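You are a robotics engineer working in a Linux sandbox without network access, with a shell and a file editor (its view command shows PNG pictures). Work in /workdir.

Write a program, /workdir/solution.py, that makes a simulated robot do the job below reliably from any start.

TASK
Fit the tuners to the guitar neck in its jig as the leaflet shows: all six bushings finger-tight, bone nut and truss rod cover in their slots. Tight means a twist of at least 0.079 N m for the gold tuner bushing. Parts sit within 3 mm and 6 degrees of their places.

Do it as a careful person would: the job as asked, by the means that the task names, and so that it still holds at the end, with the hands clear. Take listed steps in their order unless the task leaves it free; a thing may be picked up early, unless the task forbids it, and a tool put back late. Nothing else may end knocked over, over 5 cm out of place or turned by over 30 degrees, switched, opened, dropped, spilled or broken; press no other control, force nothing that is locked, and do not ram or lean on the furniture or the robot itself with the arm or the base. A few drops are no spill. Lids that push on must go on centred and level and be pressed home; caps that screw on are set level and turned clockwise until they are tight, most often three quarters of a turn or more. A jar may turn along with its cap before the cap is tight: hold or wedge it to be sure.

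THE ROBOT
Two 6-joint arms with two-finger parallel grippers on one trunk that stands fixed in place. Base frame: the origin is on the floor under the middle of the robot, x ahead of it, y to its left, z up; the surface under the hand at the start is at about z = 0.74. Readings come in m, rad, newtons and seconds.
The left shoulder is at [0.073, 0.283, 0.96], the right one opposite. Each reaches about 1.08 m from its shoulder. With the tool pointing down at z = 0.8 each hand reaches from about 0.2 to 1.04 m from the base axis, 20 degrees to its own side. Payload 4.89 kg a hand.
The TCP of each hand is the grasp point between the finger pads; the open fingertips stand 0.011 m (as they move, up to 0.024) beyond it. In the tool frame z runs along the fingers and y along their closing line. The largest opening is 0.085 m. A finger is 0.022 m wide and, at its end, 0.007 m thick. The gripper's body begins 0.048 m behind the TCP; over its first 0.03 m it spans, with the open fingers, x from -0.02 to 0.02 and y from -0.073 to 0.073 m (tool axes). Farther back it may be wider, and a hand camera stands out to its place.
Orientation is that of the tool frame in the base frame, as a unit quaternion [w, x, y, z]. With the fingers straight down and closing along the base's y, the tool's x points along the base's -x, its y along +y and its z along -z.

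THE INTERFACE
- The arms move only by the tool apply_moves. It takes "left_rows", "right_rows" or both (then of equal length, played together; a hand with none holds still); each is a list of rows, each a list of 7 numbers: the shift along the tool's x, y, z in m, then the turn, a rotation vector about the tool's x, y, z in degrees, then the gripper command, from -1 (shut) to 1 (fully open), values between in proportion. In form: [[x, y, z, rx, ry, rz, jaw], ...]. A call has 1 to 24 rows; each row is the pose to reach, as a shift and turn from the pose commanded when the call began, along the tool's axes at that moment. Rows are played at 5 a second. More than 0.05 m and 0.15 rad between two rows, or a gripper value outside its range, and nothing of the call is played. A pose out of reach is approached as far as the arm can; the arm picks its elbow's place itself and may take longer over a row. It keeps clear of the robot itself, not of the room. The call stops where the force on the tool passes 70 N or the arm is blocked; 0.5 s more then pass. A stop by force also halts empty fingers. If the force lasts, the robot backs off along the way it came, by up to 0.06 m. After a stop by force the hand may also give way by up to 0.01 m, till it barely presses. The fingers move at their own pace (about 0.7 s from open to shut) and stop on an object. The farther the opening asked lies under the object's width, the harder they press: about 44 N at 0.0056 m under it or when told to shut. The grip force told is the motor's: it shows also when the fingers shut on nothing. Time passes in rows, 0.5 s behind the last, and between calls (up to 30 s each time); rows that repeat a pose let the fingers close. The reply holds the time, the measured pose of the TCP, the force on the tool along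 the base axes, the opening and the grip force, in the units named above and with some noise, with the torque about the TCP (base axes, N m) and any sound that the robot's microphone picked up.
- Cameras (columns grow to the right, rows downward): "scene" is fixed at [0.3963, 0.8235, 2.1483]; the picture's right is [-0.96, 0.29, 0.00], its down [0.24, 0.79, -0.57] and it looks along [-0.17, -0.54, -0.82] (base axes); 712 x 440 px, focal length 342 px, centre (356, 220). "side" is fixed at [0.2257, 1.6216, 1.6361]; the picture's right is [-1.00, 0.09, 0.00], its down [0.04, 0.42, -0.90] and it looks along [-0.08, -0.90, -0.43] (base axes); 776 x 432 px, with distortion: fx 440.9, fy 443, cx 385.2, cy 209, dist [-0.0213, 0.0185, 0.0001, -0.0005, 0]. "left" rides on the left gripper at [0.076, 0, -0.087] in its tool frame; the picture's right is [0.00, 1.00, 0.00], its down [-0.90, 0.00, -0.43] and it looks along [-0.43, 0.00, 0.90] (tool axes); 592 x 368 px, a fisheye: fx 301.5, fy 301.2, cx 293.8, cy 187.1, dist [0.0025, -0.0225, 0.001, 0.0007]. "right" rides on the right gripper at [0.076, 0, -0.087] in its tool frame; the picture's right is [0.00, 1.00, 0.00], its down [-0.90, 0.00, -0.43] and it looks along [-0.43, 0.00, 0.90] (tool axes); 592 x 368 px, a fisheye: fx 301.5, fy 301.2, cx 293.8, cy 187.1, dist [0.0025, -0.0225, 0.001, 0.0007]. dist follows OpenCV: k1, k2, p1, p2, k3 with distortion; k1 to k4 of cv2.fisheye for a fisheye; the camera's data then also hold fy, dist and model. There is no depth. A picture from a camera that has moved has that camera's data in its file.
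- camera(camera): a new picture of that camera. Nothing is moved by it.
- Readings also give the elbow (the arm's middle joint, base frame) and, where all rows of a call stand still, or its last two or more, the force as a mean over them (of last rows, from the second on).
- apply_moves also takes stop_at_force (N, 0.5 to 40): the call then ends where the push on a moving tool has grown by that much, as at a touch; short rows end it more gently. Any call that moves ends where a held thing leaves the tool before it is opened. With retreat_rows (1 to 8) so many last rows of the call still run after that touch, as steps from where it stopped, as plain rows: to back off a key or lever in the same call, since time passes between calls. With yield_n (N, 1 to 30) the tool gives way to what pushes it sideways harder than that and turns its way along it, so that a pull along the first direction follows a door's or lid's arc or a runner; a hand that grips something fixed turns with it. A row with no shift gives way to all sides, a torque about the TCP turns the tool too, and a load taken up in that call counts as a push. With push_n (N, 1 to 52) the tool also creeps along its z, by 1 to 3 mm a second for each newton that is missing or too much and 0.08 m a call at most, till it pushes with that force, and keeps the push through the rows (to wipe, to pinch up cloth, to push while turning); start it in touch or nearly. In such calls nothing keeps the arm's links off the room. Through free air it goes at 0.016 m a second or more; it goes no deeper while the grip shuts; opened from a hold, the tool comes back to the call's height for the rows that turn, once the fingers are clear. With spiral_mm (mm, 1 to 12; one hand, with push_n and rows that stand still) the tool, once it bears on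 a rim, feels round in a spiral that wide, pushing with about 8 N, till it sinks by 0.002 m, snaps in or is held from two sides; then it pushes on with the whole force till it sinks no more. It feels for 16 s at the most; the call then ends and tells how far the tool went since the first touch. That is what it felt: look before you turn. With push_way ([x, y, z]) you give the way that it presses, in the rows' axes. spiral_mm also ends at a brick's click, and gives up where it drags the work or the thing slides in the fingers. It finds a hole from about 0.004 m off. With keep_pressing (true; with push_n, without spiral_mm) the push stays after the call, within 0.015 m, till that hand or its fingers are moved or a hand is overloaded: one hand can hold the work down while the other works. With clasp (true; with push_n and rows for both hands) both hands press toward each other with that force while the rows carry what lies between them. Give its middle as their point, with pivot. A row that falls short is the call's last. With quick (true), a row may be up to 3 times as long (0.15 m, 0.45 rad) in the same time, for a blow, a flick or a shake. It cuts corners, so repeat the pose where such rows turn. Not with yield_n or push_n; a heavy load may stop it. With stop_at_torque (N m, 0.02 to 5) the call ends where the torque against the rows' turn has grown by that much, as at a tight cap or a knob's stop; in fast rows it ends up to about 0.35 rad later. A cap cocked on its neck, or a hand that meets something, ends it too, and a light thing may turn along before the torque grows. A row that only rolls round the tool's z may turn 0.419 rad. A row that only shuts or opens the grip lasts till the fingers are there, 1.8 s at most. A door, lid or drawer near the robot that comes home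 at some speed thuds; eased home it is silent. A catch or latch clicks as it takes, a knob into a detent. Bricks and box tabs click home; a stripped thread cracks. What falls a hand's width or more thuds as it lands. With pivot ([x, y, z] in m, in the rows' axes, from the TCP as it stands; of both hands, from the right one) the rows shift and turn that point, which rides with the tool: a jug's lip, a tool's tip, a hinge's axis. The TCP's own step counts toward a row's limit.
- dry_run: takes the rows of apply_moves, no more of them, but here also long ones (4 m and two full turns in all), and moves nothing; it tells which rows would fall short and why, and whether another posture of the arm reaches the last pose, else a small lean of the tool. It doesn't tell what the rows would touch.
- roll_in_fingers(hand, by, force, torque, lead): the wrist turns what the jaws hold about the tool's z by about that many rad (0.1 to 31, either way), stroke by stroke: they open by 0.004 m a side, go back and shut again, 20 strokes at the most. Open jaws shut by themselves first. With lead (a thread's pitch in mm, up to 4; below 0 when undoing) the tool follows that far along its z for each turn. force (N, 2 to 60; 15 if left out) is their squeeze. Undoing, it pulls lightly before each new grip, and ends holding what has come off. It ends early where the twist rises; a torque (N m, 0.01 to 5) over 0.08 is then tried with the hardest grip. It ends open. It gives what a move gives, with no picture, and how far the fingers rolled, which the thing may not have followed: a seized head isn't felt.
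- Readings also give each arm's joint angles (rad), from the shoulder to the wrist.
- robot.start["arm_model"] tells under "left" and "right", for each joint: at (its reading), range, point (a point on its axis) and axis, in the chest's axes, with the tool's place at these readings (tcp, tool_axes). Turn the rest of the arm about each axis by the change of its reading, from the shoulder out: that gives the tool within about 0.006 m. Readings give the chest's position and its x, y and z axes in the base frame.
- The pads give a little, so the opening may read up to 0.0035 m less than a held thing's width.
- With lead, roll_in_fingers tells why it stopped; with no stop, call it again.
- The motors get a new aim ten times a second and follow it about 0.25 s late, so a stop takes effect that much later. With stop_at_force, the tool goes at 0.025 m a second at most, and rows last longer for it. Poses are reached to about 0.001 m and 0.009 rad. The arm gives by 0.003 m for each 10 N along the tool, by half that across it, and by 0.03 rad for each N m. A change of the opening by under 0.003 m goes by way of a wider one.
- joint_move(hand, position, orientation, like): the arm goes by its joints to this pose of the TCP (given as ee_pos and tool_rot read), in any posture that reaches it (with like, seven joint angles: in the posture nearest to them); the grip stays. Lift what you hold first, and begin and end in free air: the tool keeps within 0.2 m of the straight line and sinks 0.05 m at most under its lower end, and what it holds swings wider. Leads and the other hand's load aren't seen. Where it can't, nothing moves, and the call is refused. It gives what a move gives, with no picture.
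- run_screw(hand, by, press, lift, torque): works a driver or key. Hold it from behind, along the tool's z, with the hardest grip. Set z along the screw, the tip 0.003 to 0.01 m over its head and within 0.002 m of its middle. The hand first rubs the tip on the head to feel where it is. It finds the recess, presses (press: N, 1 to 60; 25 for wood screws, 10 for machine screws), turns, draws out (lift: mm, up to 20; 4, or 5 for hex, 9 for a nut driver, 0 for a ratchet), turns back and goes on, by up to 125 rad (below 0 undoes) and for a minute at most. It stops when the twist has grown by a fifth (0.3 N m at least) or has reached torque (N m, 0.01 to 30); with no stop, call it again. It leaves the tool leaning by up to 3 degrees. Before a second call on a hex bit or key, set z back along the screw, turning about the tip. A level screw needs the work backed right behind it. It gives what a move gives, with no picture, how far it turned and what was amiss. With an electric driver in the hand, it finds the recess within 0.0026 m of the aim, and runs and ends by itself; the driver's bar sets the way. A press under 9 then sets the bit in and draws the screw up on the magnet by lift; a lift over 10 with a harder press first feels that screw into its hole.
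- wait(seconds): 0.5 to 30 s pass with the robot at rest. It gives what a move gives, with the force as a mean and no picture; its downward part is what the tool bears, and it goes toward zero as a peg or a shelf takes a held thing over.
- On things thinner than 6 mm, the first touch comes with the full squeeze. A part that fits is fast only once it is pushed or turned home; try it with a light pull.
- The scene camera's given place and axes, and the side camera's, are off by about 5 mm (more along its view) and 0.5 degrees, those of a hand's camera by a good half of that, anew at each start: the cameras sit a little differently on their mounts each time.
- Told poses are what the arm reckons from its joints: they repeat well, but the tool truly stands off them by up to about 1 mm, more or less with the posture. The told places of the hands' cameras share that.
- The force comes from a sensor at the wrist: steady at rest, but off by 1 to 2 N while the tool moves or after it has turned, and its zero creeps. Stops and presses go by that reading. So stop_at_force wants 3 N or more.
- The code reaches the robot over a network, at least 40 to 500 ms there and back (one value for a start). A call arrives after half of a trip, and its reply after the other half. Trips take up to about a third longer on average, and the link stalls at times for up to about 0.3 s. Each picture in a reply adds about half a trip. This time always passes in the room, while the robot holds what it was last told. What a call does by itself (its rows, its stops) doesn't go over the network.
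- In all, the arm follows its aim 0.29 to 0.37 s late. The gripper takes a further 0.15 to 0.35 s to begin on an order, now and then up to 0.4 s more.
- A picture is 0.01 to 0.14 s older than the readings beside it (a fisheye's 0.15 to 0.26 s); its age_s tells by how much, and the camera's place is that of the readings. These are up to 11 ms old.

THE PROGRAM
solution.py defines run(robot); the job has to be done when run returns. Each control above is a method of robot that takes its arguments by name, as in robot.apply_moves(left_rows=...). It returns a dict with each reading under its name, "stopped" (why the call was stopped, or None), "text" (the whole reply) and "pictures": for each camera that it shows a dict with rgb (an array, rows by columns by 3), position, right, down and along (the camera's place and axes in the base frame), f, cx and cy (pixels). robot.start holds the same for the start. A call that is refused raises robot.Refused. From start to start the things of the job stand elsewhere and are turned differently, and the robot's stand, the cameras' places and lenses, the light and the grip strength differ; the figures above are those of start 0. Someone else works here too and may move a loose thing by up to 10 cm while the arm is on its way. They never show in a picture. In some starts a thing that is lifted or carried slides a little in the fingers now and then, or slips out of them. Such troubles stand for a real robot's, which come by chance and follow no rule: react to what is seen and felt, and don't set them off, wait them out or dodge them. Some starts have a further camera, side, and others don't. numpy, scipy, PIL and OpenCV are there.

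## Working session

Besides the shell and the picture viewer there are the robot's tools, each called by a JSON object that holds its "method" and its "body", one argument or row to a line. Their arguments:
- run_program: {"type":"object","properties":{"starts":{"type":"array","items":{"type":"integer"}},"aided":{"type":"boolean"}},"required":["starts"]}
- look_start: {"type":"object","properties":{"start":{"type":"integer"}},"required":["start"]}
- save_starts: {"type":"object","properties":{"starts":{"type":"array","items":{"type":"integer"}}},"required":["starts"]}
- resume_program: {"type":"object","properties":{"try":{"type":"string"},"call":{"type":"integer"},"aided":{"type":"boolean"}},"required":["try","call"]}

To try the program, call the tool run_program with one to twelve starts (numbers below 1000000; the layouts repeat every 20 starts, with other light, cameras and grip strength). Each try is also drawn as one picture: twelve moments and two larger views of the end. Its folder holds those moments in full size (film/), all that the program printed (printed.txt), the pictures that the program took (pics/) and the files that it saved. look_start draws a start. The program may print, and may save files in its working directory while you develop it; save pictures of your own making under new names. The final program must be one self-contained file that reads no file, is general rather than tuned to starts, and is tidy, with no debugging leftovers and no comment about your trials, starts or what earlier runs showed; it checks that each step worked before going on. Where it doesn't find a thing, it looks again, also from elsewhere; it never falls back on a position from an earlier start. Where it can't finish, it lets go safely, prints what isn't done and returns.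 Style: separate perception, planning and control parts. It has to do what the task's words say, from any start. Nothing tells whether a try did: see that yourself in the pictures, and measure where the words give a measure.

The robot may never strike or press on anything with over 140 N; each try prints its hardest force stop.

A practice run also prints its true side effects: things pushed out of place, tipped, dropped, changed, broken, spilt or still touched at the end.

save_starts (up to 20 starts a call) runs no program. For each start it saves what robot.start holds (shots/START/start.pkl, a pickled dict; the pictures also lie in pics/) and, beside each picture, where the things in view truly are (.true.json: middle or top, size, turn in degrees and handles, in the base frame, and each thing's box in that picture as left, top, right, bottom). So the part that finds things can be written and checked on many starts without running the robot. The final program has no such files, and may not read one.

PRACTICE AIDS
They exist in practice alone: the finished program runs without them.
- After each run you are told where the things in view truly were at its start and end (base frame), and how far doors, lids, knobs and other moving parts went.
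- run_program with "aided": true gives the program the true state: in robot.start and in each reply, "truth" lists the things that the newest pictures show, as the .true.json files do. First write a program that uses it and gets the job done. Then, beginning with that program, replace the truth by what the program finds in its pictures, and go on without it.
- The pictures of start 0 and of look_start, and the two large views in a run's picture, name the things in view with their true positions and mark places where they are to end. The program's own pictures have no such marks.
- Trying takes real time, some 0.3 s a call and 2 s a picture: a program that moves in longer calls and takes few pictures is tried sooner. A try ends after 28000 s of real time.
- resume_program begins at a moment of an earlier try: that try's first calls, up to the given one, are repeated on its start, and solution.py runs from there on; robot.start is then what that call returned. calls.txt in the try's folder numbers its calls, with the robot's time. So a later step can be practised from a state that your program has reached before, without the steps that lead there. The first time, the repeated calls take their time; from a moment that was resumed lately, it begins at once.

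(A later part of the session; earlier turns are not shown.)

```bash
cd /workdir; cat src/h_*.py src/i_*.py
```

```text
# Ways to look at a place, as (bearing, tilt, off, distance) for vantage.
FROM_ABOVE, FROM_AFAR = (0, 0, 8, 0.16), (0, 0, 15, 0.32)
FROM_BOTH_SIDES = [(-50, 24, 12, 0.15), (50, 24, 12, 0.15)]
FROM_ALL_ROUND = [(-90, 0, 15, 0.16), (-70, 22, 10, 0.17), (0, -25, 25, 0.17), (20, 15, 20, 0.17), (90, 0, 15, 0.16)]


class Observer:
    """Takes the hands round the bench to look at things, and keeps the knowledge of the bench up to date."""

    def __init__(self, robot):
        readings = dict(robot.start)
        self.left, self.right = self.hands = [Hand(robot, side, readings) for side in ("left", "right")]
        self.bench = Bench()

    def move(self, hand, goal, pace=1.0):
        """Takes a hand to a pose over everything on the bench, with the other hand out of its way."""
        other = self.left if hand is self.right else self.right
        if not other.grasp and apart(other.pose.p, other.home.p) > 0.01:
            self.park(other)
        hand.travel(goal, free_height(hand, goal, self.bench.skyline()), pace)

    def park(self, hand):
        hand.travel(hand.home, max(0.95, free_height(hand, hand.home, self.bench.skyline())))

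    def hand_for(self, place):
        """The hand that reaches a place from above; the left one, on the side of the parts, if both do."""
        return next((hand for hand in self.hands if hand.arm.reaches(Pose(place + 0.1 * Z, DOWN))),
                    min(self.hands, key=lambda hand: apart(place, hand.arm.base)))

    def look_from(self, hand, tool):
        if hand.pose.p[2] > 0.95:
            hand.width = WIDEST
        self.move(hand, tool)
        return hand.look()

    def look(self, hand, target, ways):
        """Views of a target from those of the ways that the hand can take."""
        views = []
        for way in ways:
            if tool := vantage(hand, self.bench.skyline(), target, *way):
                views.append(self.look_from(hand, tool))
        if not views:
            raise Setback(f"the {hand.side} hand has no view of the place {np.round(target, 2)}")
        return views

    def overlook(self):
        """Finds the blue block and the red tray from high up."""
        bench, views = self.bench, []
        for hand, place in ((self.left, (0.5, 0.15, 1.1)), (self.right, (0.55, -0.15, 1.1)), (self.left, (0.65, 0.3, 1.05))):
            views.append(self.look_from(hand, Pose(place, DOWN)))
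            jig = find_slab(views, TABLE + 33.5 * MM, lambda rgb, _: np.subtract(*tints(rgb)) < -0.15, mm(124, 76))
            tray = find_slab(views, TABLE + 10 * MM, lambda rgb, _: tints(rgb)[0] > 0.68, mm(312, 138))
            if jig and tray:
                bench.jig, bench.tray = facing(jig, tray.p - jig.p), facing(tray, X)
                return
        raise Setback("the jig or the tray is not in sight")

    def sweep(self, hand):
        """Views from above of one hand's half of the work place."""
        views = []
        for ahead in (-150, -10, 130):
            tool = Pose(self.bench.tray(mm(ahead, 60 if hand is self.left else -250, 230)), DOWN)
            while not hand.arm.reaches(tool):
                tool = tool.shifted(0.01 * unit(hand.home.p - tool.p))
            views.append(self.look_from(hand, tool))
        return views

    def survey(self):
        """Finds the large things, sets both cameras right by the headstock's rings, and finds leads to the parts."""
        self.overlook()
        bench, views = self.bench, self.sweep(self.left) + self.sweep(self.right)
        bench.leaflet = find_leaflet(views, bench.jig.p + 0.45 * X)
        for hand in (self.right, self.left):
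            rough = bench.neck or self.find_neck(views)
            neck = fit_headstock(self.look(hand, rough.p, FROM_ALL_ROUND), rough, camera=hand.camera)
            if not neck:
                raise Setback(f"the {hand.side} camera does not make out the headstock's rings")
            bench.neck = bench.board = neck
        bench.tray = fit_slab(views, TRAY_TOP, bench.tray, rise=0.01) or bench.tray
        bench.jig = fit_slab(views, BLOCK, bench.jig, rise=0.01) or bench.jig
        bench.glance(views, bench.tray(WORK_PLACE), 0.42)

    def find_neck(self, views):
        """The rough pose of the neck on its board, beside the jig."""
        level = Pose([*self.bench.jig.p[:2], TABLE + 38 * MM], self.bench.jig.R)
        for aside, size in ((160, (0.4, 0.25)), (0, (0.6, 0.7))):
            if neck := find_headstock(views, level @ Pose(mm(-50, aside, 0)), size, range(-20, 21, 2)):
                return neck
        raise Setback("the neck is not in sight")

    def jig(self, hand):
        """The jig's pose in a hand's own measure, by the block, or by the headstock once that lies on it."""
        bench = self.bench
        for ways in (FROM_BOTH_SIDES + [FROM_ABOVE], FROM_ALL_ROUND):
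            if hand.jig:
                break
            if bench.neck_fitted:
                neck = fit_headstock(self.look(hand, bench.neck.p, ways), bench.neck, (4, 4, 4, 0, 0, 2))
                hand.jig = neck and neck @ HEADSTOCK.inverse()
            else:
                hand.jig = fit_slab(self.look(hand, bench.jig.p, ways), BLOCK, bench.jig)
        hand.jig = hand.jig or bench.jig
        return hand.jig

    def find(self, shape):
        """Follows the leads, and renews them when they give out, until a part of this shape has been seen closely."""
        bench = self.bench
        for attempt in range(24):
            lead = bench.best_lead(shape)
            if attempt in (4, 12) or not lead:
                bench.glance(self.sweep(self.right) + self.sweep(self.left), bench.tray(WORK_PLACE), 0.42)
                continue
            place, sure = lead.place, bench.promise(lead, shape) > 0.14
            views = self.look(self.hand_for(place), place, [FROM_BOTH_SIDES[0], FROM_ABOVE, FROM_BOTH_SIDES[1]])
            bench.study(sorted(views, key=lambda view: -unit(view.pose.p - place)[2]), place)
            found = [lead for lead in bench.leads if lead.shape and apart(lead.place, place) < 0.03]
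            if wanted := [lead for lead in found if lead.shape is shape]:
                return min(wanted, key=lambda lead: apart(lead.place, place))
            if not found:
                bench.setbacks.append(place)
                if sure:
                    self.look_round(place)
        raise Setback(f"no {shape.name} is in sight")

    def look_round(self, place):
        """Renews the leads round a place where a part has gone missing."""
        place = np.array([*place[:2], TABLE])
        self.bench.glance(self.look(self.hand_for(place), place, [FROM_AFAR, (0, 15, 15, 0.3)]), place, 0.16)

    def inspect(self, hand, shape, seats, views=()):
        """The poses of parts that should be at or near seats (in the jig's frame); None for one that is not there."""
        expected = [hand.jig @ seat for seat in seats]
        centre = np.mean([pose(shape.middle) for pose in expected], axis=0)
        views = [*views, *self.look(hand, centre, FROM_BOTH_SIDES + [FROM_ABOVE] * (len(seats) > 1))]
        poses = [fit_seated(views, shape, pose) for pose in expected]
        return [hand.jig.inverse() @ pose if plausible(views, shape, pose) else None for pose in poses]


class Fitter(Observer):
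    """Does the steps of the job."""

    def __init__(self, robot):
        super().__init__(robot)
        self.shunned = []  # poses of the tool in which a grasp has failed

    # ---- The small parts

    def fit(self, shape):
        """Finds a part and puts it in a seat, or else lays it on the tray, more nearly the right way up."""
        bench, lead = self.bench, self.find(shape)
        hands = sorted(self.hands, key=lambda hand: hand is not self.hand_for(lead.place))
        plan = plan_handling(bench, hands, lead, self.shunned)
        if not plan:
            bench.setbacks.append(lead.place)
            raise Setback(f"the fingers cannot get at a {shape.name}")
        grasp, aside = plan
        if aside:
            self.pick(grasp, lead)
            self.set_down(grasp, aside)
        else:
            self.jig(grasp.hand)
            self.pick(grasp, lead)
            self.insert(grasp)

    def pick(self, grasp, lead):
        """Takes up a part, after a last look at it."""
        hand, shape, bench = grasp.hand, grasp.shape, self.bench
        hand.width = grasp.opening
        self.move(hand, grasp.tool(lead.pose).backed(HOVER))
        view = hand.look()
        pose = refine([view], shape, lead.pose, give=(1, 1, 0.1, 0.01, 0.01, 1.5))
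        if agreement(view, shape, pose)[0] < 0.27:
            bench.setbacks.append(lead.place)
            raise Setback(f"the {shape.name} is not where it was")
        tool = grasp.tool(pose)
        hand.settle(tool.backed(HOVER / 2))
        blocked = hand.feel(tool, 5, 2 * MM) and hand.pose.gap(tool)[0] > 1.5 * MM
        if not blocked:
            hand.grip(0)
        if blocked or not hand.holds(grasp.width):
            trouble = "met something" if blocked else f"closed to {hand.opening / MM:.1f} mm"
            self.shunned.append(tool)
            bench.setbacks.append(lead.place)
            self.let_go(hand, grasp.opening)
            raise Setback(f"the fingers {trouble} at a {shape.name}")
        hand.grasp = grasp
        bench.leads.remove(lead)
        hand.go(hand.aim.shifted(0.02 * Z), step=0.008, rest=0)

    def let_go(self, hand, opening):
        hand.grasp = None
        hand.grip(opening)
        hand.go(hand.aim.backed(HOVER), step=0.012, rest=2)

    def check_hold(self, grasp):
        """Looks how a part lies in the fingers now."""
        hand = grasp.hand
        if not hand.holds(grasp.width):
            raise Setback(f"the {grasp.shape.name} has left the fingers")
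        grasp.held = fit_held(hand.look(), grasp.shape, grasp.held)

    def insert(self, grasp):
        """Carries a held part to a seat, feels it in, and checks it."""
        hand, shape, bench = grasp.hand, grasp.shape, self.bench
        relief = bench.relief(hand.jig.p)
        option = placement(grasp, hand.jig, bench.open_seats(shape), relief)
        if not option:
            raise Setback(f"the {shape.name} cannot be brought to its seat")
        _, number, seat = option
        self.move(hand, grasp.tool(hand.jig @ seat).shifted(Z * 0.03))
        self.check_hold(grasp)
        tool = grasp.tool(hand.jig @ seat)
        short = max(shortfall(grasp, tool, relief), 0)
        if short > SEATING[shape][1] + 1 * MM or not grasp.reaches(tool):
            raise Setback(f"the {shape.name} has turned in the fingers")
        if not self.feel_in(hand, tool.shifted(Z * short), 4 * MM if shape is BUSHING else 1.5 * MM):
            raise Setback(f"the {shape.name} does not go into its seat")
        self.let_go(hand, grasp.width + 8 * MM)
        if shape in (NUT, COVER):
            self.press(hand, (hand.jig @ seat)(shape.corners[:, 2].max() * Z))
        pose, = self.inspect(hand, shape, [seat])
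        if not in_seat(shape, pose, seat):
            bench.leads.append(Lead((hand.jig @ seat)(shape.middle), 1.0, shape is BUSHING))
            raise Setback(f"the {shape.name} does not sit in its seat")
        bench.filled[shape].add(number)

    def check(self, shape):
        """Looks again at all the parts of a shape in their seats; one that has come out is a loose part again."""
        hand, bench = self.hand_for(self.bench.jig.p), self.bench
        self.jig(hand)
        for number, (seat, pose) in enumerate(zip(SEATS[shape], self.inspect(hand, shape, SEATS[shape]))):
            if not in_seat(shape, pose, seat):
                bench.filled[shape].discard(number)
                bench.leads.append(Lead(bench.jig(seat(shape.middle)), 1.0))
        if bench.open_seats(shape):
            raise Setback(f"a {shape.name} has come out of its seat")

    def feel_in(self, hand, tool, slack):
        """Lowers a held part until the tool is at a pose; where it bears on a rim, feels round for the way in."""
        hand.settle(tool.shifted(Z * 0.014))
        hand.feel(tool.shifted(-Z * 2 * MM), 4, 1.2 * MM)
        for reach in mm(3, 5):
            if hand.pose.p[2] - tool.p[2] < slack:
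                break
            hand.feel_round(reach)
        return hand.pose.p[2] - tool.p[2] < slack

    def press(self, hand, top):
        """Presses a part home with the shut fingertips."""
        hand.grip(0)
        tool = hand.pose.turned(swing(hand.pose.R[:, 2], -Z))
        tool = Pose(top + (fingertip(0) + 8 * MM) * Z, tool.R)
        if hand.arm.reaches(tool):
            hand.go(tool)
            hand.feel(tool.shifted(-Z * 0.012), 8, 1 * MM)
            hand.go(hand.pose.backed(HOVER))

    def set_down(self, grasp, tool):
        """Lets a held part down on the tray, where it will be found again."""
        hand = grasp.hand
        self.move(hand, tool.shifted(Z * 0.02))
        hand.feel(tool.shifted(-Z * 0.5 * MM))
        place = (hand.pose @ grasp.held)(grasp.shape.middle)
        self.let_go(hand, grasp.opening)
        self.bench.leads.append(Lead(place, 1.0, grasp.shape is BUSHING))

    def recover(self):
        """After a setback: puts down what a hand still holds, and looks for what it has lost."""
        for hand in self.hands:
            grasp = hand.grasp
            if grasp and grasp.shape is NECK:
                self.return_neck(grasp)
            elif grasp and hand.holds(grasp.width):
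                hand.go(hand.pose.shifted(Z * 0.02), step=0.008)
                plan = plan_set_down([grasp], hand.pose @ grasp.held, self.bench.tray, self.bench.relief(self.bench.tray.p))
                self.set_down(*plan or (grasp, self.resting_tool(grasp)))
            elif grasp:
                hand.grasp = None
                self.look_round(hand.pose.p)

    def resting_tool(self, grasp):
        """A pose of the tool, pointing down, in which it lets whatever it holds down on the middle of the tray."""
        low = max(grasp.held(grasp.shape.corners)[:, 2].max(), fingertip(grasp.width))
        return Pose(self.bench.tray(mm(40, 0, 1) + low * Z), DOWN)

    # ---- The neck

    def fit_neck(self):
        """Lifts the neck off its board with the right hand and lowers it over the posts as the left camera guides it."""
        bench, hand = self.bench, self.right
        seat = self.jig(self.left) @ HEADSTOCK
        grasp = self.pick_neck(hand)
        self.move(hand, grasp.tool(seat).shifted(Z * HOVER), pace=0.4)
        for _ in range(3):
            if self.guide_neck(grasp, seat.shifted(Z * HOVER)) < 1 * MM:
                break
        for reach in mm(0, 1, 1.8, 2.6):
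            if reach:
                here = hand.aim
                hand.play([here.shifted(reach * turn(Z, degrees) @ X) for degrees in range(0, 720, 45)] + [here] * 2)
            hand.feel(grasp.tool(seat).shifted(-Z * 2 * MM))
            if self.watch_neck(grasp).p[2] - seat.p[2] < 3.5 * MM:
                break
        else:
            raise Setback("the neck does not go down over the tuners")
        bench.neck, bench.neck_fitted = seat, True
        self.let_go(hand, grasp.opening)
        self.left.jig = self.right.jig = None
        self.jig(self.right)
        bench.jig = self.jig(self.left)
        bench.neck = bench.jig @ HEADSTOCK
        if np.any(np.greater(bench.neck.gap(seat), (2.5 * MM, 3))):
            raise Setback("the neck does not lie in its place on the jig")

    def pick_neck(self, hand):
        bench = self.bench
        neck = fit_headstock(self.look(hand, bench.neck.p, FROM_BOTH_SIDES), bench.neck)
        if not neck:
            bench.neck = self.find_neck(self.sweep(hand))
            raise Setback("the neck is not where it was")
        bench.neck, grasp = neck, Grasp(hand, NECK, Pose(mm(-270, 0, 6), DOWN).inverse(), 50 * MM, 80 * MM)
        hand.width = grasp.opening
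        self.move(hand, grasp.tool(neck).backed(0.05))
        blocked = hand.feel(grasp.tool(neck), 6, 3 * MM)
        if not blocked:
            hand.grip(0)
        if blocked or not hand.holds(grasp.width):
            self.let_go(hand, grasp.opening)
            raise Setback("the fingers have missed the neck")
        hand.grasp, bench.neck = grasp, None
        hand.go(hand.aim.shifted(0.03 * Z), step=0.006)
        return grasp

    def watch_neck(self, grasp):
        """Measures the held neck: its headstock by the left camera, its middle by the fingers that hold it."""
        tool = grasp.hand.pose
        if not grasp.hand.holds(grasp.width):
            raise Setback("the neck has left the fingers")
        expected = tool @ grasp.held
        self.bench.neck = expected
        views = self.look(self.left, expected.p, [(-20, 10, 15, 0.17), (60, 20, 12, 0.17)])
        self.bench.neck = None
        neck = fit_headstock(views, expected, (9, 9, 9, 2, 3, 3))
        if not neck and (rough := find_headstock(views, expected, (0.25, 0.2), range(-6, 7, 2))):
            neck = fit_headstock(views, rough, (9, 9, 20, 2, 5, 3))
        if not neck:
            raise Setback("the headstock of the held neck is not in sight")
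        along = unit(neck.p - tool.backed(-6 * MM).p)
        across = unit(tool.R[:, 1] - along * (tool.R[:, 1] @ along))
        neck = Pose(neck.p, np.column_stack([along, across, np.cross(along, across)]))
        grasp.held = tool.inverse() @ neck
        return neck

    def guide_neck(self, grasp, goal):
        """Brings the held neck to a pose. Returns how far off its headstock was."""
        neck = self.watch_neck(grasp)
        grasp.hand.settle(grasp.tool(goal))
        return apart(neck.p, goal.p)

    def return_neck(self, grasp):
        """Lays the held neck back on its board."""
        hand, bench = grasp.hand, self.bench
        self.park(self.left)
        if hand.holds(grasp.width):
            hand.go(hand.pose.shifted(Z * HOVER), step=0.004)
            self.move(hand, grasp.tool(bench.board).shifted(Z * 0.02), pace=0.4)
            hand.feel(grasp.tool(bench.board).shifted(-Z * 5 * MM))
        bench.neck = hand.pose @ grasp.held
        self.let_go(hand, grasp.opening)

    # ---- The bushings

    def tighten(self, number):
        """Turns a bushing on its post until it is down on the headstock and takes the torque."""
        seat = SEATS[BUSHING][number]
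        hand, tight = self.hand_for(self.bench.jig(seat.p)), False
        self.jig(hand)
        height = THREAD
        for _ in range(5):
            pose, = self.inspect(hand, BUSHING, [seat.shifted(Z * (height - THREAD))])
            if not pose or apart(pose.p, seat.p) > 2.5 * MM:
                self.bench.filled[BUSHING].discard(number)
                self.bench.leads.append(Lead(self.bench.jig(seat.p), 1.0, True))
                raise Setback("a bushing is not on its post")
            height = float(np.clip(pose.p[2] - seat.p[2] + THREAD, 0, THREAD))
            if tight and height < 1.5 * MM:
                return
            self.reach_for_hexagon(hand, hand.jig @ upright([*pose.p[:2], seat.p[2] + height - THREAD], pose.yaw))
            if tight:
                hand.twist(-7.0, 0.3)
            tight = hand.twist(height / PITCH * 2 * np.pi + 9 + 7 * tight, TORQUE) and hand.twist(1.0, TORQUE)
            self.let_go(hand, 22 * MM)
            height = 0.0
        raise Setback("a bushing does not tighten")

    def reach_for_hexagon(self, hand, pose):
        tools = [pose @ Pose((5.5 * MM + fingertip(12 * MM)) * Z, turn(Z, yaw) @ DOWN) for yaw in range(0, 360, 60)]
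        tool = min(tools, key=lambda tool: abs(hand.arm.posture(tool)[1]))
        hand.width = 22 * MM
        self.move(hand, tool.backed(0.02))
        if hand.feel(tool, 5, 2 * MM):
            self.let_go(hand, 22 * MM)
            raise Setback("the fingers met something at a bushing on its post")


# ======================================================================================================================
# The job
# ======================================================================================================================

class Job:
    """The leaflet's steps in their order, each tried again after a setback."""

    def __init__(self, robot):
        self.fitter = Fitter(robot)
        self.bench, self.tight = self.fitter.bench, set()

    def steps(self):
        """Each step's name, whether it is done, an action that takes it further, and how many setbacks it may have."""
        bench, fitter = self.bench, self.fitter
        return [("the look over the bench", lambda: bool(bench.leads), fitter.survey, 3),
                ("the tuners", lambda: not bench.open_seats(TUNER), self.fit_tuner, 14),
                ("the neck", lambda: bench.neck_fitted, fitter.fit_neck, 5),
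                ("the bushings", lambda: len(self.tight) == len(HOLES), self.fit_bushing, 16),
                ("the bone nut", lambda: not bench.open_seats(NUT), lambda: fitter.fit(NUT), 7),
                ("the truss rod cover", lambda: not bench.open_seats(COVER), lambda: fitter.fit(COVER), 7)]

    def fit_tuner(self):
        self.fitter.fit(TUNER)
        if not self.bench.open_seats(TUNER):
            self.fitter.check(TUNER)

    def fit_bushing(self):
        loose = self.bench.filled[BUSHING] - self.tight
        if not loose:
            self.fitter.fit(BUSHING)
        for number in loose:
            self.fitter.tighten(number)
            self.tight.add(number)

    def do(self, name, done, action, setbacks):
        """Repeats an action until its step is done. Tells whether it is."""
        for _ in range(40):
            if done() or setbacks < 0:
                break
            try:
                self.fitter.recover()
                action()
            except Setback as setback:
                setbacks -= 1
                print(f"Setback with {name}: {setback}")
        return done()

    def finish(self):
        """Puts down what is still held and takes the hands clear."""
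        for action in (self.fitter.recover, *(functools.partial(self.fitter.park, hand) for hand in self.fitter.hands)):
            try:
                action()
            except Setback as setback:
                print(f"Setback in clearing the hands: {setback}")

    def run(self):
        steps = self.steps()
        left = list(itertools.dropwhile(lambda step: self.do(*step), steps))
        self.finish()
        print("Not done: " + ", ".join(step[0] for step in left) if left else "All is fitted.")


def run(robot):
    Job(robot).run()
```

```bash
cd /workdir; cat dev/rec.py dev/build.sh dev/resume.py dev/report.py dev/data.py; cat /tmp/short.py; ls; ls runs 2>/dev/null | tail -5
```

```text
# ---------------- development only ----------------
import pickle, io, base64, time as _time, traceback as _tb
np.set_printoptions(precision=4,suppress=True,linewidth=200)
_T=open('trace.txt','w',buffering=1)
class Rec:
    def __init__(s,robot):
        s._r=robot; s.start=dict(robot.start); s.start['pictures']=dict(s.start.get('pictures',{})); s.n=0
        for h in('left','right'):
            if h not in s.start['pictures']: s.start['pictures'][h]=robot.camera(camera=h)['pictures'][h]; s.n+=1
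        s.Refused=robot.Refused; s.last=dict(robot.start); s.tag=''; s.truth=robot.start.get('truth'); s.f=open('log.pkl','wb'); s.depth=0; s.pics=0
    def say(s,*a):
        print('%7.1f #%-4d'%(s.last['time'],s.n),' '*s.depth,*a,file=_T)
    def __getattr__(s,name):
        f=getattr(s._r,name)
        def g(**kw):
            r=f(**kw); s.n+=1
            if name=='camera':
                d={k:v for k,v in s.last.items() if k not in('pictures','arm_model','text','truth')}
                s.pics+=1
                d.update(side=kw['camera'],tag=s.tag,truth=r.get('truth'),call=s.n,pic={k:v for k,v in r['pictures'][kw['camera']].items() if k!='rgb'},mount=(lambda m:(m.p,m.R))(getattr(s.job.fitter,kw['camera']).camera.mount))
                s.truth=r.get('truth'); pickle.dump(d,s.f); s.f.flush(); s.say('. camera',kw['camera'],'view',s.pics-1)
            elif name!='dry_run':
                s.last=r; h=kw.get('hand') or ('left' if 'left_rows' in kw else 'right')
                notes=[l for l in r['text'].split('\n') if any(w in l for w in('reach','short','sound','heard','thud','spiral','rolled','slid','left the'))]
                opt={k:v for k,v in kw.items() if 'rows' not in k and v is not False and k!='push_way'}
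                s.say('.',name,h,len(kw.get(h+'_rows',[])),opt or '','p',np.array(r[h+'_ee_pos']),'F',r[h+'_wrist_force'],'o %.4f'%r[h+'_opening'],r['stopped'] or '',*notes)
            return r
        return g
_SH={s.name:s for s in(TUNER,BUSHING,NUT,COVER,NECK)}
def _fmt(x):
    if isinstance(x,Pose): return 'P(%s yaw %.1f tilt %.1f)'%(x.p,x.yaw,x.tilt)
    if isinstance(x,Shape): return x.name
    if isinstance(x,Hand): return x.side
    if isinstance(x,Lead): return 'Lead(%s %s s%.2f g%d)'%(x.shape.name if x.shape else None,_fmt(x.pose) if x.shape else x.place,x.strength,x.golden)
    if isinstance(x,Grasp): return 'Grasp(%s %s held %s z%s w%.1f o%.1f c%.2f)'%(x.hand.side,x.shape.name,x.held.p/MM,x.held.R[:,2].round(2),x.width/MM,x.opening/MM,x.cost)
    if isinstance(x,View): return 'V'
    if isinstance(x,(list,tuple)): return '['+', '.join(map(_fmt,x))+']'
    if isinstance(x,(Relief,Bench,Camera)): return '_'
    if isinstance(x,float): return '%.4f'%x
    return str(x)
_R=[None]
def _truth(place,r=0.03):
    T=_R[0].truth or []
    return ['%s %s yaw %s tilt %s'%(t['name'],np.array(t['centre']),t.get('yaw'),t.get('tilt')) for t in T if apart(t['centre'],place)<r and any(k in t['name'] for k in('tuner','bushing','bone','cover','neck')) and 'jig' not in t['name']]
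def _wrap(owner,name,method=True,post=None,quiet=False):
    f=owner[name] if isinstance(owner,dict) else getattr(owner,name)
    def g(*a,**k):
        R=_R[0]; t=_time.process_time(); args=', '.join(map(_fmt,a[1 if method else 0:]))
        if not quiet: R.say('>',name,args)
        R.depth+=2; old=R.tag; R.tag=old+'/'+name
        try: r=f(*a,**k)
        except Setback as e:
            R.depth-=2; R.tag=old; R.say('!',name,e); raise
        R.depth-=2; R.tag=old
        if r is not None or quiet: R.say('<',name,args if quiet else '','=',_fmt(r),'cpu %.1f'%(_time.process_time()-t))
        if post: post(R,r,*a)
        return r
    if isinstance(owner,dict): owner[name]=g
    else: setattr(owner,name,g)
def _post_find(R,r,*a): R.say('  middle',r.place,'TRUTH',_truth(r.place,0.015))
def _post_inspect(R,r,self,hand,shape,seats,*a):
    for p,s in zip(r,seats):
        R.say('  off',p and (p(shape.middle)-s(shape.middle))/MM,p and 'deg %.1f tilt %.1f'%(p.gap(s)[1],p.tilt),'seat',(hand.jig@s)(shape.middle),'TRUTH',[t for t in _truth(hand.jig(s.p),0.015) if t.split(' [')[0].endswith(shape.name) or shape.name+' ' in t and (shape is BUSHING or 'bushing' not in t)])
def _post_survey(R,r,self):
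    b=self.bench; R.say('jig',_fmt(b.jig),'tray',_fmt(b.tray),'neck',_fmt(b.neck),'leaflet',len(b.leaflet))
    for l in b.leads[:24]: R.say('  ',_fmt(l))
def _post_study(R,r,self,views,place):
    for l in self.leads:
        if apart(l.place,place)<0.06: R.say('  ',_fmt(l))
for _n in 'overlook sweep find_neck jig look_round fit pick let_go check_hold insert check feel_in press set_down fit_neck pick_neck watch_neck guide_neck return_neck tighten reach_for_hexagon park'.split():
    if hasattr(Fitter,_n): _wrap(Fitter,_n)
_wrap(Fitter,'find',post=_post_find); _wrap(Fitter,'inspect',post=_post_inspect); _wrap(Fitter,'survey',post=_post_survey); _wrap(Bench,'study',post=_post_study)
for _n in 'plan_handling fit_held fit_headstock plausible locate'.split(): _wrap(globals(),_n,method=False,quiet=True)
class _P(pickle.Pickler):
    def persistent_id(s,o):
        if isinstance(o,Shape): return 'S'+o.name
        if isinstance(o,Hand): return 'H'+o.side
        if isinstance(o,type) and o.__module__==Pose.__module__: return 'C'+o.__name__
class _U(pickle.Unpickler):
    def persistent_load(s,i): return _SH[i[1:]] if i[0]=='S' else getattr(s.job.fitter,i[1:]) if i[0]=='H' else globals()[i[1:]]
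def _state(job):
    f=job.fitter; b=io.BytesIO()
    _P(b).dump(dict(bench=f.bench.__dict__,shunned=f.shunned,tight=job.tight,hands={h.side:{k:v for k,v in h.__dict__.items() if k not in('robot','readings')} for h in f.hands}))
    return b.getvalue()
RESUME=None; SHORT=False; STOP=None
def run(robot):
    R=_R[0]=Rec(robot); t0=_time.time()
    if RESUME:
        u=_U(io.BytesIO(base64.b64decode(RESUME))); global Arm
        keep=Arm
        class Arm:
            def __init__(s,*a): pass
        job=u.job=Job(R); Arm=keep; st=u.load()
        job.bench.__dict__.update(st['bench']); job.fitter.shunned=st['shunned']; job.tight=st['tight']
        for h in job.fitter.hands: h.__dict__.update(st['hands'][h.side])
        R.n=RESUME_N+R.n
    else: job=Job(R)
    R.job=job; rec=job.fitter.recover; cp=open('states.pkl','wb')
    def recover():
        pickle.dump((R.n,_state(job)),cp); cp.flush(); R.say('CHECKPOINT',R.n,{s.name:len(v) for s,v in job.bench.filled.items()})
        if STOP and STOP(job): raise StopIteration
        rec()
    job.fitter.recover=recover
    if SHORT:
        tighten=job.fitter.tighten
        job.fitter.tighten=lambda n: tighten(n) if len(job.tight)<SHORT-1 else None
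    try: job.run()
    except StopIteration: print('stopped early')
    except Exception: _tb.print_exc(file=_T); print(_tb.format_exc()[-1500:])
    print('sim %.0f s, calls %d, pics %d, cpu %.0f, real %.0f'%(R.last['time'],R.n,R.pics,_time.process_time(),_time.time()-t0))
#!/bin/bash
cd /workdir; cat src/*.py dev/rec.py "$@" > solution.py; python -c "import ast;ast.parse(open('solution.py').read())"
"""resume.py folder call -> writes /tmp/res.py"""
import sys,pickle,base64
f=open(sys.argv[1]+'/states.pkl','rb'); S={}
while True:
    try: n,s=pickle.load(f); S[n]=s
    except EOFError: break
n=int(sys.argv[2]); open('/tmp/res.py','w').write('RESUME=%r\nRESUME_N=%d\n'%(base64.b64encode(S[n]).decode(),n)); print(list(S))
"""report.py <run number> : setbacks and notable events of each try"""
import sys,glob,re
for n in sys.argv[1:]:
  for f in sorted(glob.glob('/workdir/runs/%03d_start*'%int(n)),key=lambda f:int(f.split('start')[-1])):
    T=open(f+'/trace.txt').read().split('\n'); print('==',f.split('/')[-1],'layout',int(f.split('start')[-1])%20,'end',T[-2][:14],'spirals',sum('spiral_mm' in l for l in T),'setdowns',sum('> set_down' in l for l in T),'finds',sum('> find ' in l for l in T),'studies',sum('> study' in l for l in T))
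    last=None
    for l in T:
        m=re.match(r'\s*([\d.]+) #(\d+)\s+! (\w+) (.*)',l)
        if m and (m[2],m[4])!=last: print('   ',m[1],'#'+m[2],m[3],m[4][:150]); last=(m[2],m[4])
        if 'thud' in l or 'left the' in l and ' . ' in l or 'Error' in l: print('   ',l.strip()[:20],'...',l[-150:])
import pickle,glob,sys,os,re,time
sys.path.insert(0,'/workdir')
def load_src():
    g={}
    src=''.join(open(f).read() for f in sorted(glob.glob('/workdir/src/*.py')))
    open('/tmp/all_src.py','w').write(src)
    exec(compile(src,'/tmp/all_src.py','exec'),g); return g
globals().update(load_src())
np.set_printoptions(precision=3,suppress=True,linewidth=220)
def rpose(d,h):
    q=d[h+'_tool_rot']; return Pose(d[h+'_ee_pos'],Rotation.from_quat([*q[1:],q[0]]).as_matrix())
class Run:
    def __init__(s,folder):
        s.folder=folder; s.start=int(folder.split('start')[-1]); s.log=[]; f=open(folder+'/log.pkl','rb')
        while True:
            try: x=pickle.load(f)
            except EOFError: break
            s.log+=x if isinstance(x,list) else [x]
        files=sorted([f for f in glob.glob(folder+'/pics/*.png') if not os.path.basename(f).startswith('000_')],key=lambda f:int(os.path.basename(f).split('_')[0]))
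        files=files[-len(s.log):] if len(files)>len(s.log) else files
        s.cams={}; s.views=[]
        for d,f in zip(s.log,files):
            h=d['side']; pic=dict(d['pic'],rgb=cv2.imread(f)[:,:,::-1].copy()); t=rpose(d,h)
            if h not in s.cams: s.cams[h]=Camera(pic,t)
            cam=s.cams[h]
            if 'mount' in d: cam=Camera(pic,t); cam.mount=Pose(*d['mount'])
            v=View(pic,t,d[h+'_opening'],cam); v.tag=d['tag']; v.side=h; v.truth=d['truth']; v.file=f; v.d=d; s.views.append(v)
        c=folder+'/cal.pkl'
        if os.path.exists(c):
            for h,(p,R) in pickle.load(open(c,'rb')).items():
                if h in s.cams: s.cams[h].mount=Pose(p,R)
    def get(s,tag,side=None): return [v for v in s.views if v.tag.startswith(tag) and side in(None,v.side)]
    def things(s,views=None):
        T={}
        for v in views or s.get('survey')+s.get('block')+s.get('calib'):
            for t in v.truth or []: T[(t['name'],tuple(t['centre']))]=t
        return list(T.values())
    def thing(s,key):
        r=[t for t in s.things(s.views) if key in t['name']]; return r[0] if r else None
SETS=sorted(glob.glob('/workdir/runs/00[789]_start*'),key=lambda f:int(f.split('start')[-1]))
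def montage(ims,cols,out='/workdir/tmp/a.png',scale=1):
    ims=[cv2.resize(i,None,fx=scale,fy=scale,interpolation=cv2.INTER_CUBIC) if scale!=1 else i for i in ims]
    ims=[np.dstack([i]*3) if i.ndim==2 else i for i in ims]
    H=max(i.shape[0] for i in ims)+2; W=max(i.shape[1] for i in ims)+2
    ims=[np.pad(np.clip(i,0,255).astype(np.uint8),((0,H-i.shape[0]),(0,W-i.shape[1]),(0,0))) for i in ims]
    while len(ims)%cols: ims.append(np.zeros_like(ims[0]))
    cv2.imwrite(out,np.vstack([np.hstack(ims[i:i+cols]) for i in range(0,len(ims),cols)])[:,:,::-1])
def label(im,text):
    im=np.ascontiguousarray(np.clip(im,0,255).astype(np.uint8)); cv2.putText(im,text,(2,11),0,0.4,(0,255,255),1); return im
def crop(v,p,r=40):
    u=np.round(v.project(np.array(p))).astype(int); im=np.pad(v.rgb,((r,r),(r,r),(0,0))); u=np.clip(u,0,[591,367])
    return im[u[1]:u[1]+2*r,u[0]:u[0]+2*r]
def overlay(v,shape,pose,r=None,scale=3,text='',extra=()):
    c=v.project(pose(shape.middle)); r=r or int(shape.radius*v.focal[0]/np.linalg.norm(pose.p-v.pose.p)*1.25)+3
    u=np.clip(np.round(c).astype(int),0,[591,367]); im=np.pad(v.rgb,((r,r),(r,r),(0,0)))[u[1]:u[1]+2*r,u[0]:u[0]+2*r]
    im=cv2.resize(im,None,fx=scale,fy=scale,interpolation=cv2.INTER_CUBIC); im=np.ascontiguousarray((255*(im/255.)**0.8).astype(np.uint8))
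    for (sh,po),col in zip([(shape,pose),*extra],[(0,255,255),(255,0,255),(0,255,0)]*9):
        _,px,_,_=trace(v,sh,po)
        for q in (px-u+r+0.5)*scale-0.5:
            x,y=np.round(q).astype(int)
            if 0<=x<im.shape[1] and 0<=y<im.shape[0]: im[y,x]=col
    return label(im,text)
SH={'tuner':TUNER,'bushing':BUSHING,'nut':NUT,'cover':COVER}
def pairs(r):
    for a,b in zip(r.views,r.views[1:]):
        if a.tag.startswith('top') and b.tag.startswith('pre'):
            _,k,x,y=a.tag.split(); c=np.array([float(x),float(y)])
            ts=[t for t in b.truth if t['name'].endswith(k) and np.linalg.norm(t['centre'][:2]-c)<0.004]
            if ts: yield k,ts[0],a,b
def yawerr(k,pose,t):
    if k=='tuner': return (pose.yaw-t['yaw']+180)%360-180
    p=60 if k=='bushing' else 180
    return (pose.yaw-t['yaw']+p/2)%p-p/2
def states(r):
    f=open(r.folder+'/states.pkl','rb'); S={}
    class U(pickle.Unpickler):
        def persistent_load(s,i): return {x.name:x for x in(TUNER,BUSHING,NUT,COVER,NECK)}[i[1:]] if i[0]=='S' else None if i[0]=='H' else globals()[i[1:]]
    import io
    while True:
        try: n,s=pickle.load(f)
        except EOFError: break
        b=Bench(); b.__dict__.update(U(io.BytesIO(s)).load()['bench']); S[n]=b
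    return S
def groups(r,key):
    G=[]
    for i,v in enumerate(r.views):
        if key(v):
            if G and G[-1][-1] is r.views[i-1]: G[-1].append(v)
            else: G.append([v])
    return G
SHORT=2
dev
pics
runs
shots
solution.py
src
start0
tmp
022_start30
022_start31
022_start36
022_start37
022_start39
```

```bash
cd /workdir; python dev/report.py 22 | cut -c1-200 | head -150
```

```text
== 022_start20 layout 0 end  2695.9 #1462  spirals 3 setdowns 4 finds 30 studies 139
    407.5 #224 fit_neck the neck does not lie in its place on the jig
    689.7 #289 insert the bushing does not sit in its seat
    714.3 #302 pick the fingers closed to 0.0 mm at a bushing
    833.1 #368 pick the fingers met something at a bushing
    882.9 #395 insert the bushing does not sit in its seat
    949.0 #427 pick the bushing is not where it was
    950.9 #428 park the right hand fell short of its goal
    952.1 #429 park the right hand fell short of its goal
    995.8 #452 insert the bushing does not sit in its seat
    1094.2 #510 pick the fingers met something at a bushing
    1120.1 #525 pick the fingers met something at a bushing
    1194.3 #565 insert the bushing does not sit in its seat
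    1283.4 #616 insert the bushing does not sit in its seat
    1573.7 #798 find no bushing is in sight
    1853.2 #963 find no bushing is in sight
    2123.0 #1127 find no bushing is in sight
    2414.0 #1294 find no bushing is in sight
    2690.3 #1460 find no bushing is in sight
== 022_start21 layout 1 end  1420.0 #718   spirals 1 setdowns 7 finds 25 studies 33
    800.0 #358 insert the bushing has turned in the fingers
    1085.8 #524 insert the nut has turned in the fingers
    1120.7 #543       .  ... ool; the commanded pose is now the measured one stopped in row 2 (left hand): the held thing left the tool; the commanded pose is now the measured one
    1120.7 #543 insert the left hand was stopped: stopped in row 2 (left hand): the held thing left the tool; the commanded pose is now the measured one
    1169.1 #574 insert the nut does not sit in its seat
    1202.5 #590       .  ... ol; the commanded pose is now the measured one stopped in row 7 (right hand): the held thing left the tool; the commanded pose is now the measured one
    1202.5 #590 set_down the right hand was stopped: stopped in row 7 (right hand): the held thing left the tool; the commanded pose is now the measured one
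    1311.6 #663 pick the fingers closed to 0.0 mm at a nut
    1342.7 #678 pick the fingers closed to 0.0 mm at a nut
    1379.3 #699 pick the fingers closed to 0.0 mm at a nut
    1410.6 #715 pick the fingers closed to 0.0 mm at a nut
== 022_start22 layout 2 end  1215.1 #511   spirals 0 setdowns 2 finds 17 studies 19
    956.2 #392 pick the fingers closed to 0.0 mm at a bushing
== 022_start24 layout 4 end  1329.5 #677   spirals 0 setdowns 6 finds 20 studies 34
    706.3 #307 pick the fingers closed to 6.9 mm at a bushing
    731.0 #320 pick the fingers closed to 2.8 mm at a bushing
    974.6 #459 insert the nut does not sit in its seat
    1024.4 #485 set_down the right hand fell short of its goal
    1028.3 #487 set_down the right hand fell short of its goal
    1032.3 #489 set_down the right hand fell short of its goal
    1036.8 #491 set_down the right hand fell short of its goal
    1084.8 #513 pick the fingers closed to 0.0 mm at a nut
    1156.6 #557 pick the fingers closed to 0.0 mm at a nut
    1324.6 #675 pick the nut is not where it was
== 022_start26 layout 6 end  1165.6 #599   spirals 4 setdowns 2 finds 21 studies 32
    914.6 #443 insert the nut does not sit in its seat
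    943.6 #457       . a ... ol; the commanded pose is now the measured one stopped in row 3 (right hand): the held thing left the tool; the commanded pose is now the measured one
    943.6 #457 set_down the right hand was stopped: stopped in row 3 (right hand): the held thing left the tool; the commanded pose is now the measured one
    1033.2 #522 pick the nut is not where it was
    1060.2 #537 pick the fingers closed to 0.0 mm at a nut
    1089.0 #553 pick the nut is not where it was
    1104.0 #561 fit the fingers cannot get at a nut
    1113.9 #567 fit the fingers cannot get at a nut
    1159.8 #597 pick the nut is not where it was
== 022_start28 layout 8 end   141.8 #106   spirals 0 setdowns 0 finds 0 studies 0
    32.4 #26 survey the right camera does not make out the headstock's rings
    67.2 #52 survey the right camera does not make out the headstock's rings
    101.8 #78 survey the right camera does not make out the headstock's rings
    136.6 #104 survey the right camera does not make out the headstock's rings
== 022_start29 layout 9 end  1233.6 #541   spirals 1 setdowns 3 finds 18 studies 19
    156.2 #86        . a ... ol; the commanded pose is now the measured one stopped in row 10 (left hand): the held thing left the tool; the commanded pose is now the measured one
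    156.2 #86 insert the left hand was stopped: stopped in row 10 (left hand): the held thing left the tool; the commanded pose is now the measured one
    507.8 #256     . app ... ol; the commanded pose is now the measured one stopped in row 7 (right hand): the held thing left the tool; the commanded pose is now the measured one
    507.8 #256 fit_neck the right hand was stopped: stopped in row 7 (right hand): the held thing left the tool; the commanded pose is now the measured one
    529.1 #269 pick_neck the neck is not where it was
== 022_start30 layout 10 end  1255.8 #717   spirals 0 setdowns 2 finds 23 studies 44
    221.8 #152 pick the tuner is not where it was
    908.1 #484       . a ... ol; the commanded pose is now the measured one stopped in row 12 (left hand): the held thing left the tool; the commanded pose is now the measured one
    908.1 #484 insert the left hand was stopped: stopped in row 12 (left hand): the held thing left the tool; the commanded pose is now the measured one
    988.7 #549 pick the nut is not where it was
    1014.2 #564 pick the nut is not where it was
    1048.7 #581 pick the fingers closed to 0.0 mm at a nut
    1120.5 #632 pick the nut is not where it was
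    1140.8 #645 fit the fingers cannot get at a nut
    1228.7 #702 pick the fingers closed to 0.0 mm at a nut
    1249.0 #715 fit the fingers cannot get at a nut
== 022_start31 layout 11 end  1378.7 #698   spirals 2 setdowns 7 finds 29 studies 35
    177.5 #111       . a ... ool; the commanded pose is now the measured one stopped in row 8 (left hand): the held thing left the tool; the commanded pose is now the measured one
    177.5 #111 insert the left hand was stopped: stopped in row 8 (left hand): the held thing left the tool; the commanded pose is now the measured one
    886.6 #425         . ... ool; the commanded pose is now the measured one stopped in row 1 (left hand): the held thing left the tool; the commanded pose is now the measured one
    886.6 #425 feel_in the left hand was stopped: stopped in row 1 (left hand): the held thing left the tool; the commanded pose is now the measured one
    1103.7 #555          ... ool; the commanded pose is now the measured one stopped in row 2 (left hand): the held thing left the tool; the commanded pose is now the measured one
    1138.6 #566 insert the nut does not sit in its seat
    1198.9 #597 pick the fingers closed to 0.0 mm at a nut
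    1220.6 #610 pick the fingers closed to 0.0 mm at a nut
    1237.1 #619 pick the nut is not where it was
    1279.0 #643 pick the nut is not where it was
    1295.1 #652 pick the nut is not where it was
    1320.2 #667 pick the fingers closed to 0.0 mm at a nut
    1372.3 #696 pick the fingers closed to 0.0 mm at a nut
== 022_start36 layout 16 end   937.3 #483   spirals 16 setdowns 2 finds 18 studies 19
    203.8 #132       . a ... ool; the commanded pose is now the measured one stopped in row 8 (left hand): the held thing left the tool; the commanded pose is now the measured one
    203.8 #132 insert the left hand was stopped: stopped in row 8 (left hand): the held thing left the tool; the commanded pose is now the measured one
    264.3 #163 insert the tuner does not sit in its seat
    321.4 #181 insert the tuner does not go into its seat
    377.8 #212 insert the tuner does not sit in its seat
    431.5 #237 insert the tuner does not sit in its seat
    473.8 #260 insert the tuner does not sit in its seat
    534.1 #278 insert the tuner does not go into its seat
    587.8 #309 insert the tuner does not sit in its seat
    644.9 #336 insert the tuner does not sit in its seat
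    686.2 #361 insert the tuner does not sit in its seat
    736.0 #384 insert the tuner does not sit in its seat
    788.4 #408 insert the tuner does not sit in its seat
    830.8 #432 insert the tuner does not sit in its seat
    887.4 #458 insert the tuner does not sit in its seat
    931.3 #481 insert the tuner does not sit in its seat
== 022_start37 layout 17 end  1359.0 #713   spirals 2 setdowns 4 finds 20 studies 42
    88.3 #62        . ap ... ool; the commanded pose is now the measured one stopped in row 8 (left hand): the held thing left the tool; the commanded pose is now the measured one
    88.3 #62 insert the left hand was stopped: stopped in row 8 (left hand): the held thing left the tool; the commanded pose is now the measured one
    184.8 #106 insert the tuner does not go into its seat
    1257.8 #654 fit the fingers cannot get at a nut
== 022_start39 layout 19 end   148.0 #106   spirals 0 setdowns 0 finds 0 studies 0
    33.6 #26 survey the right camera does not make out the headstock's rings
    69.7 #52 survey the right camera does not make out the headstock's rings
    105.6 #78 survey the right camera does not make out the headstock's rings
    141.8 #104 survey the right camera does not make out the headstock's rings
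```

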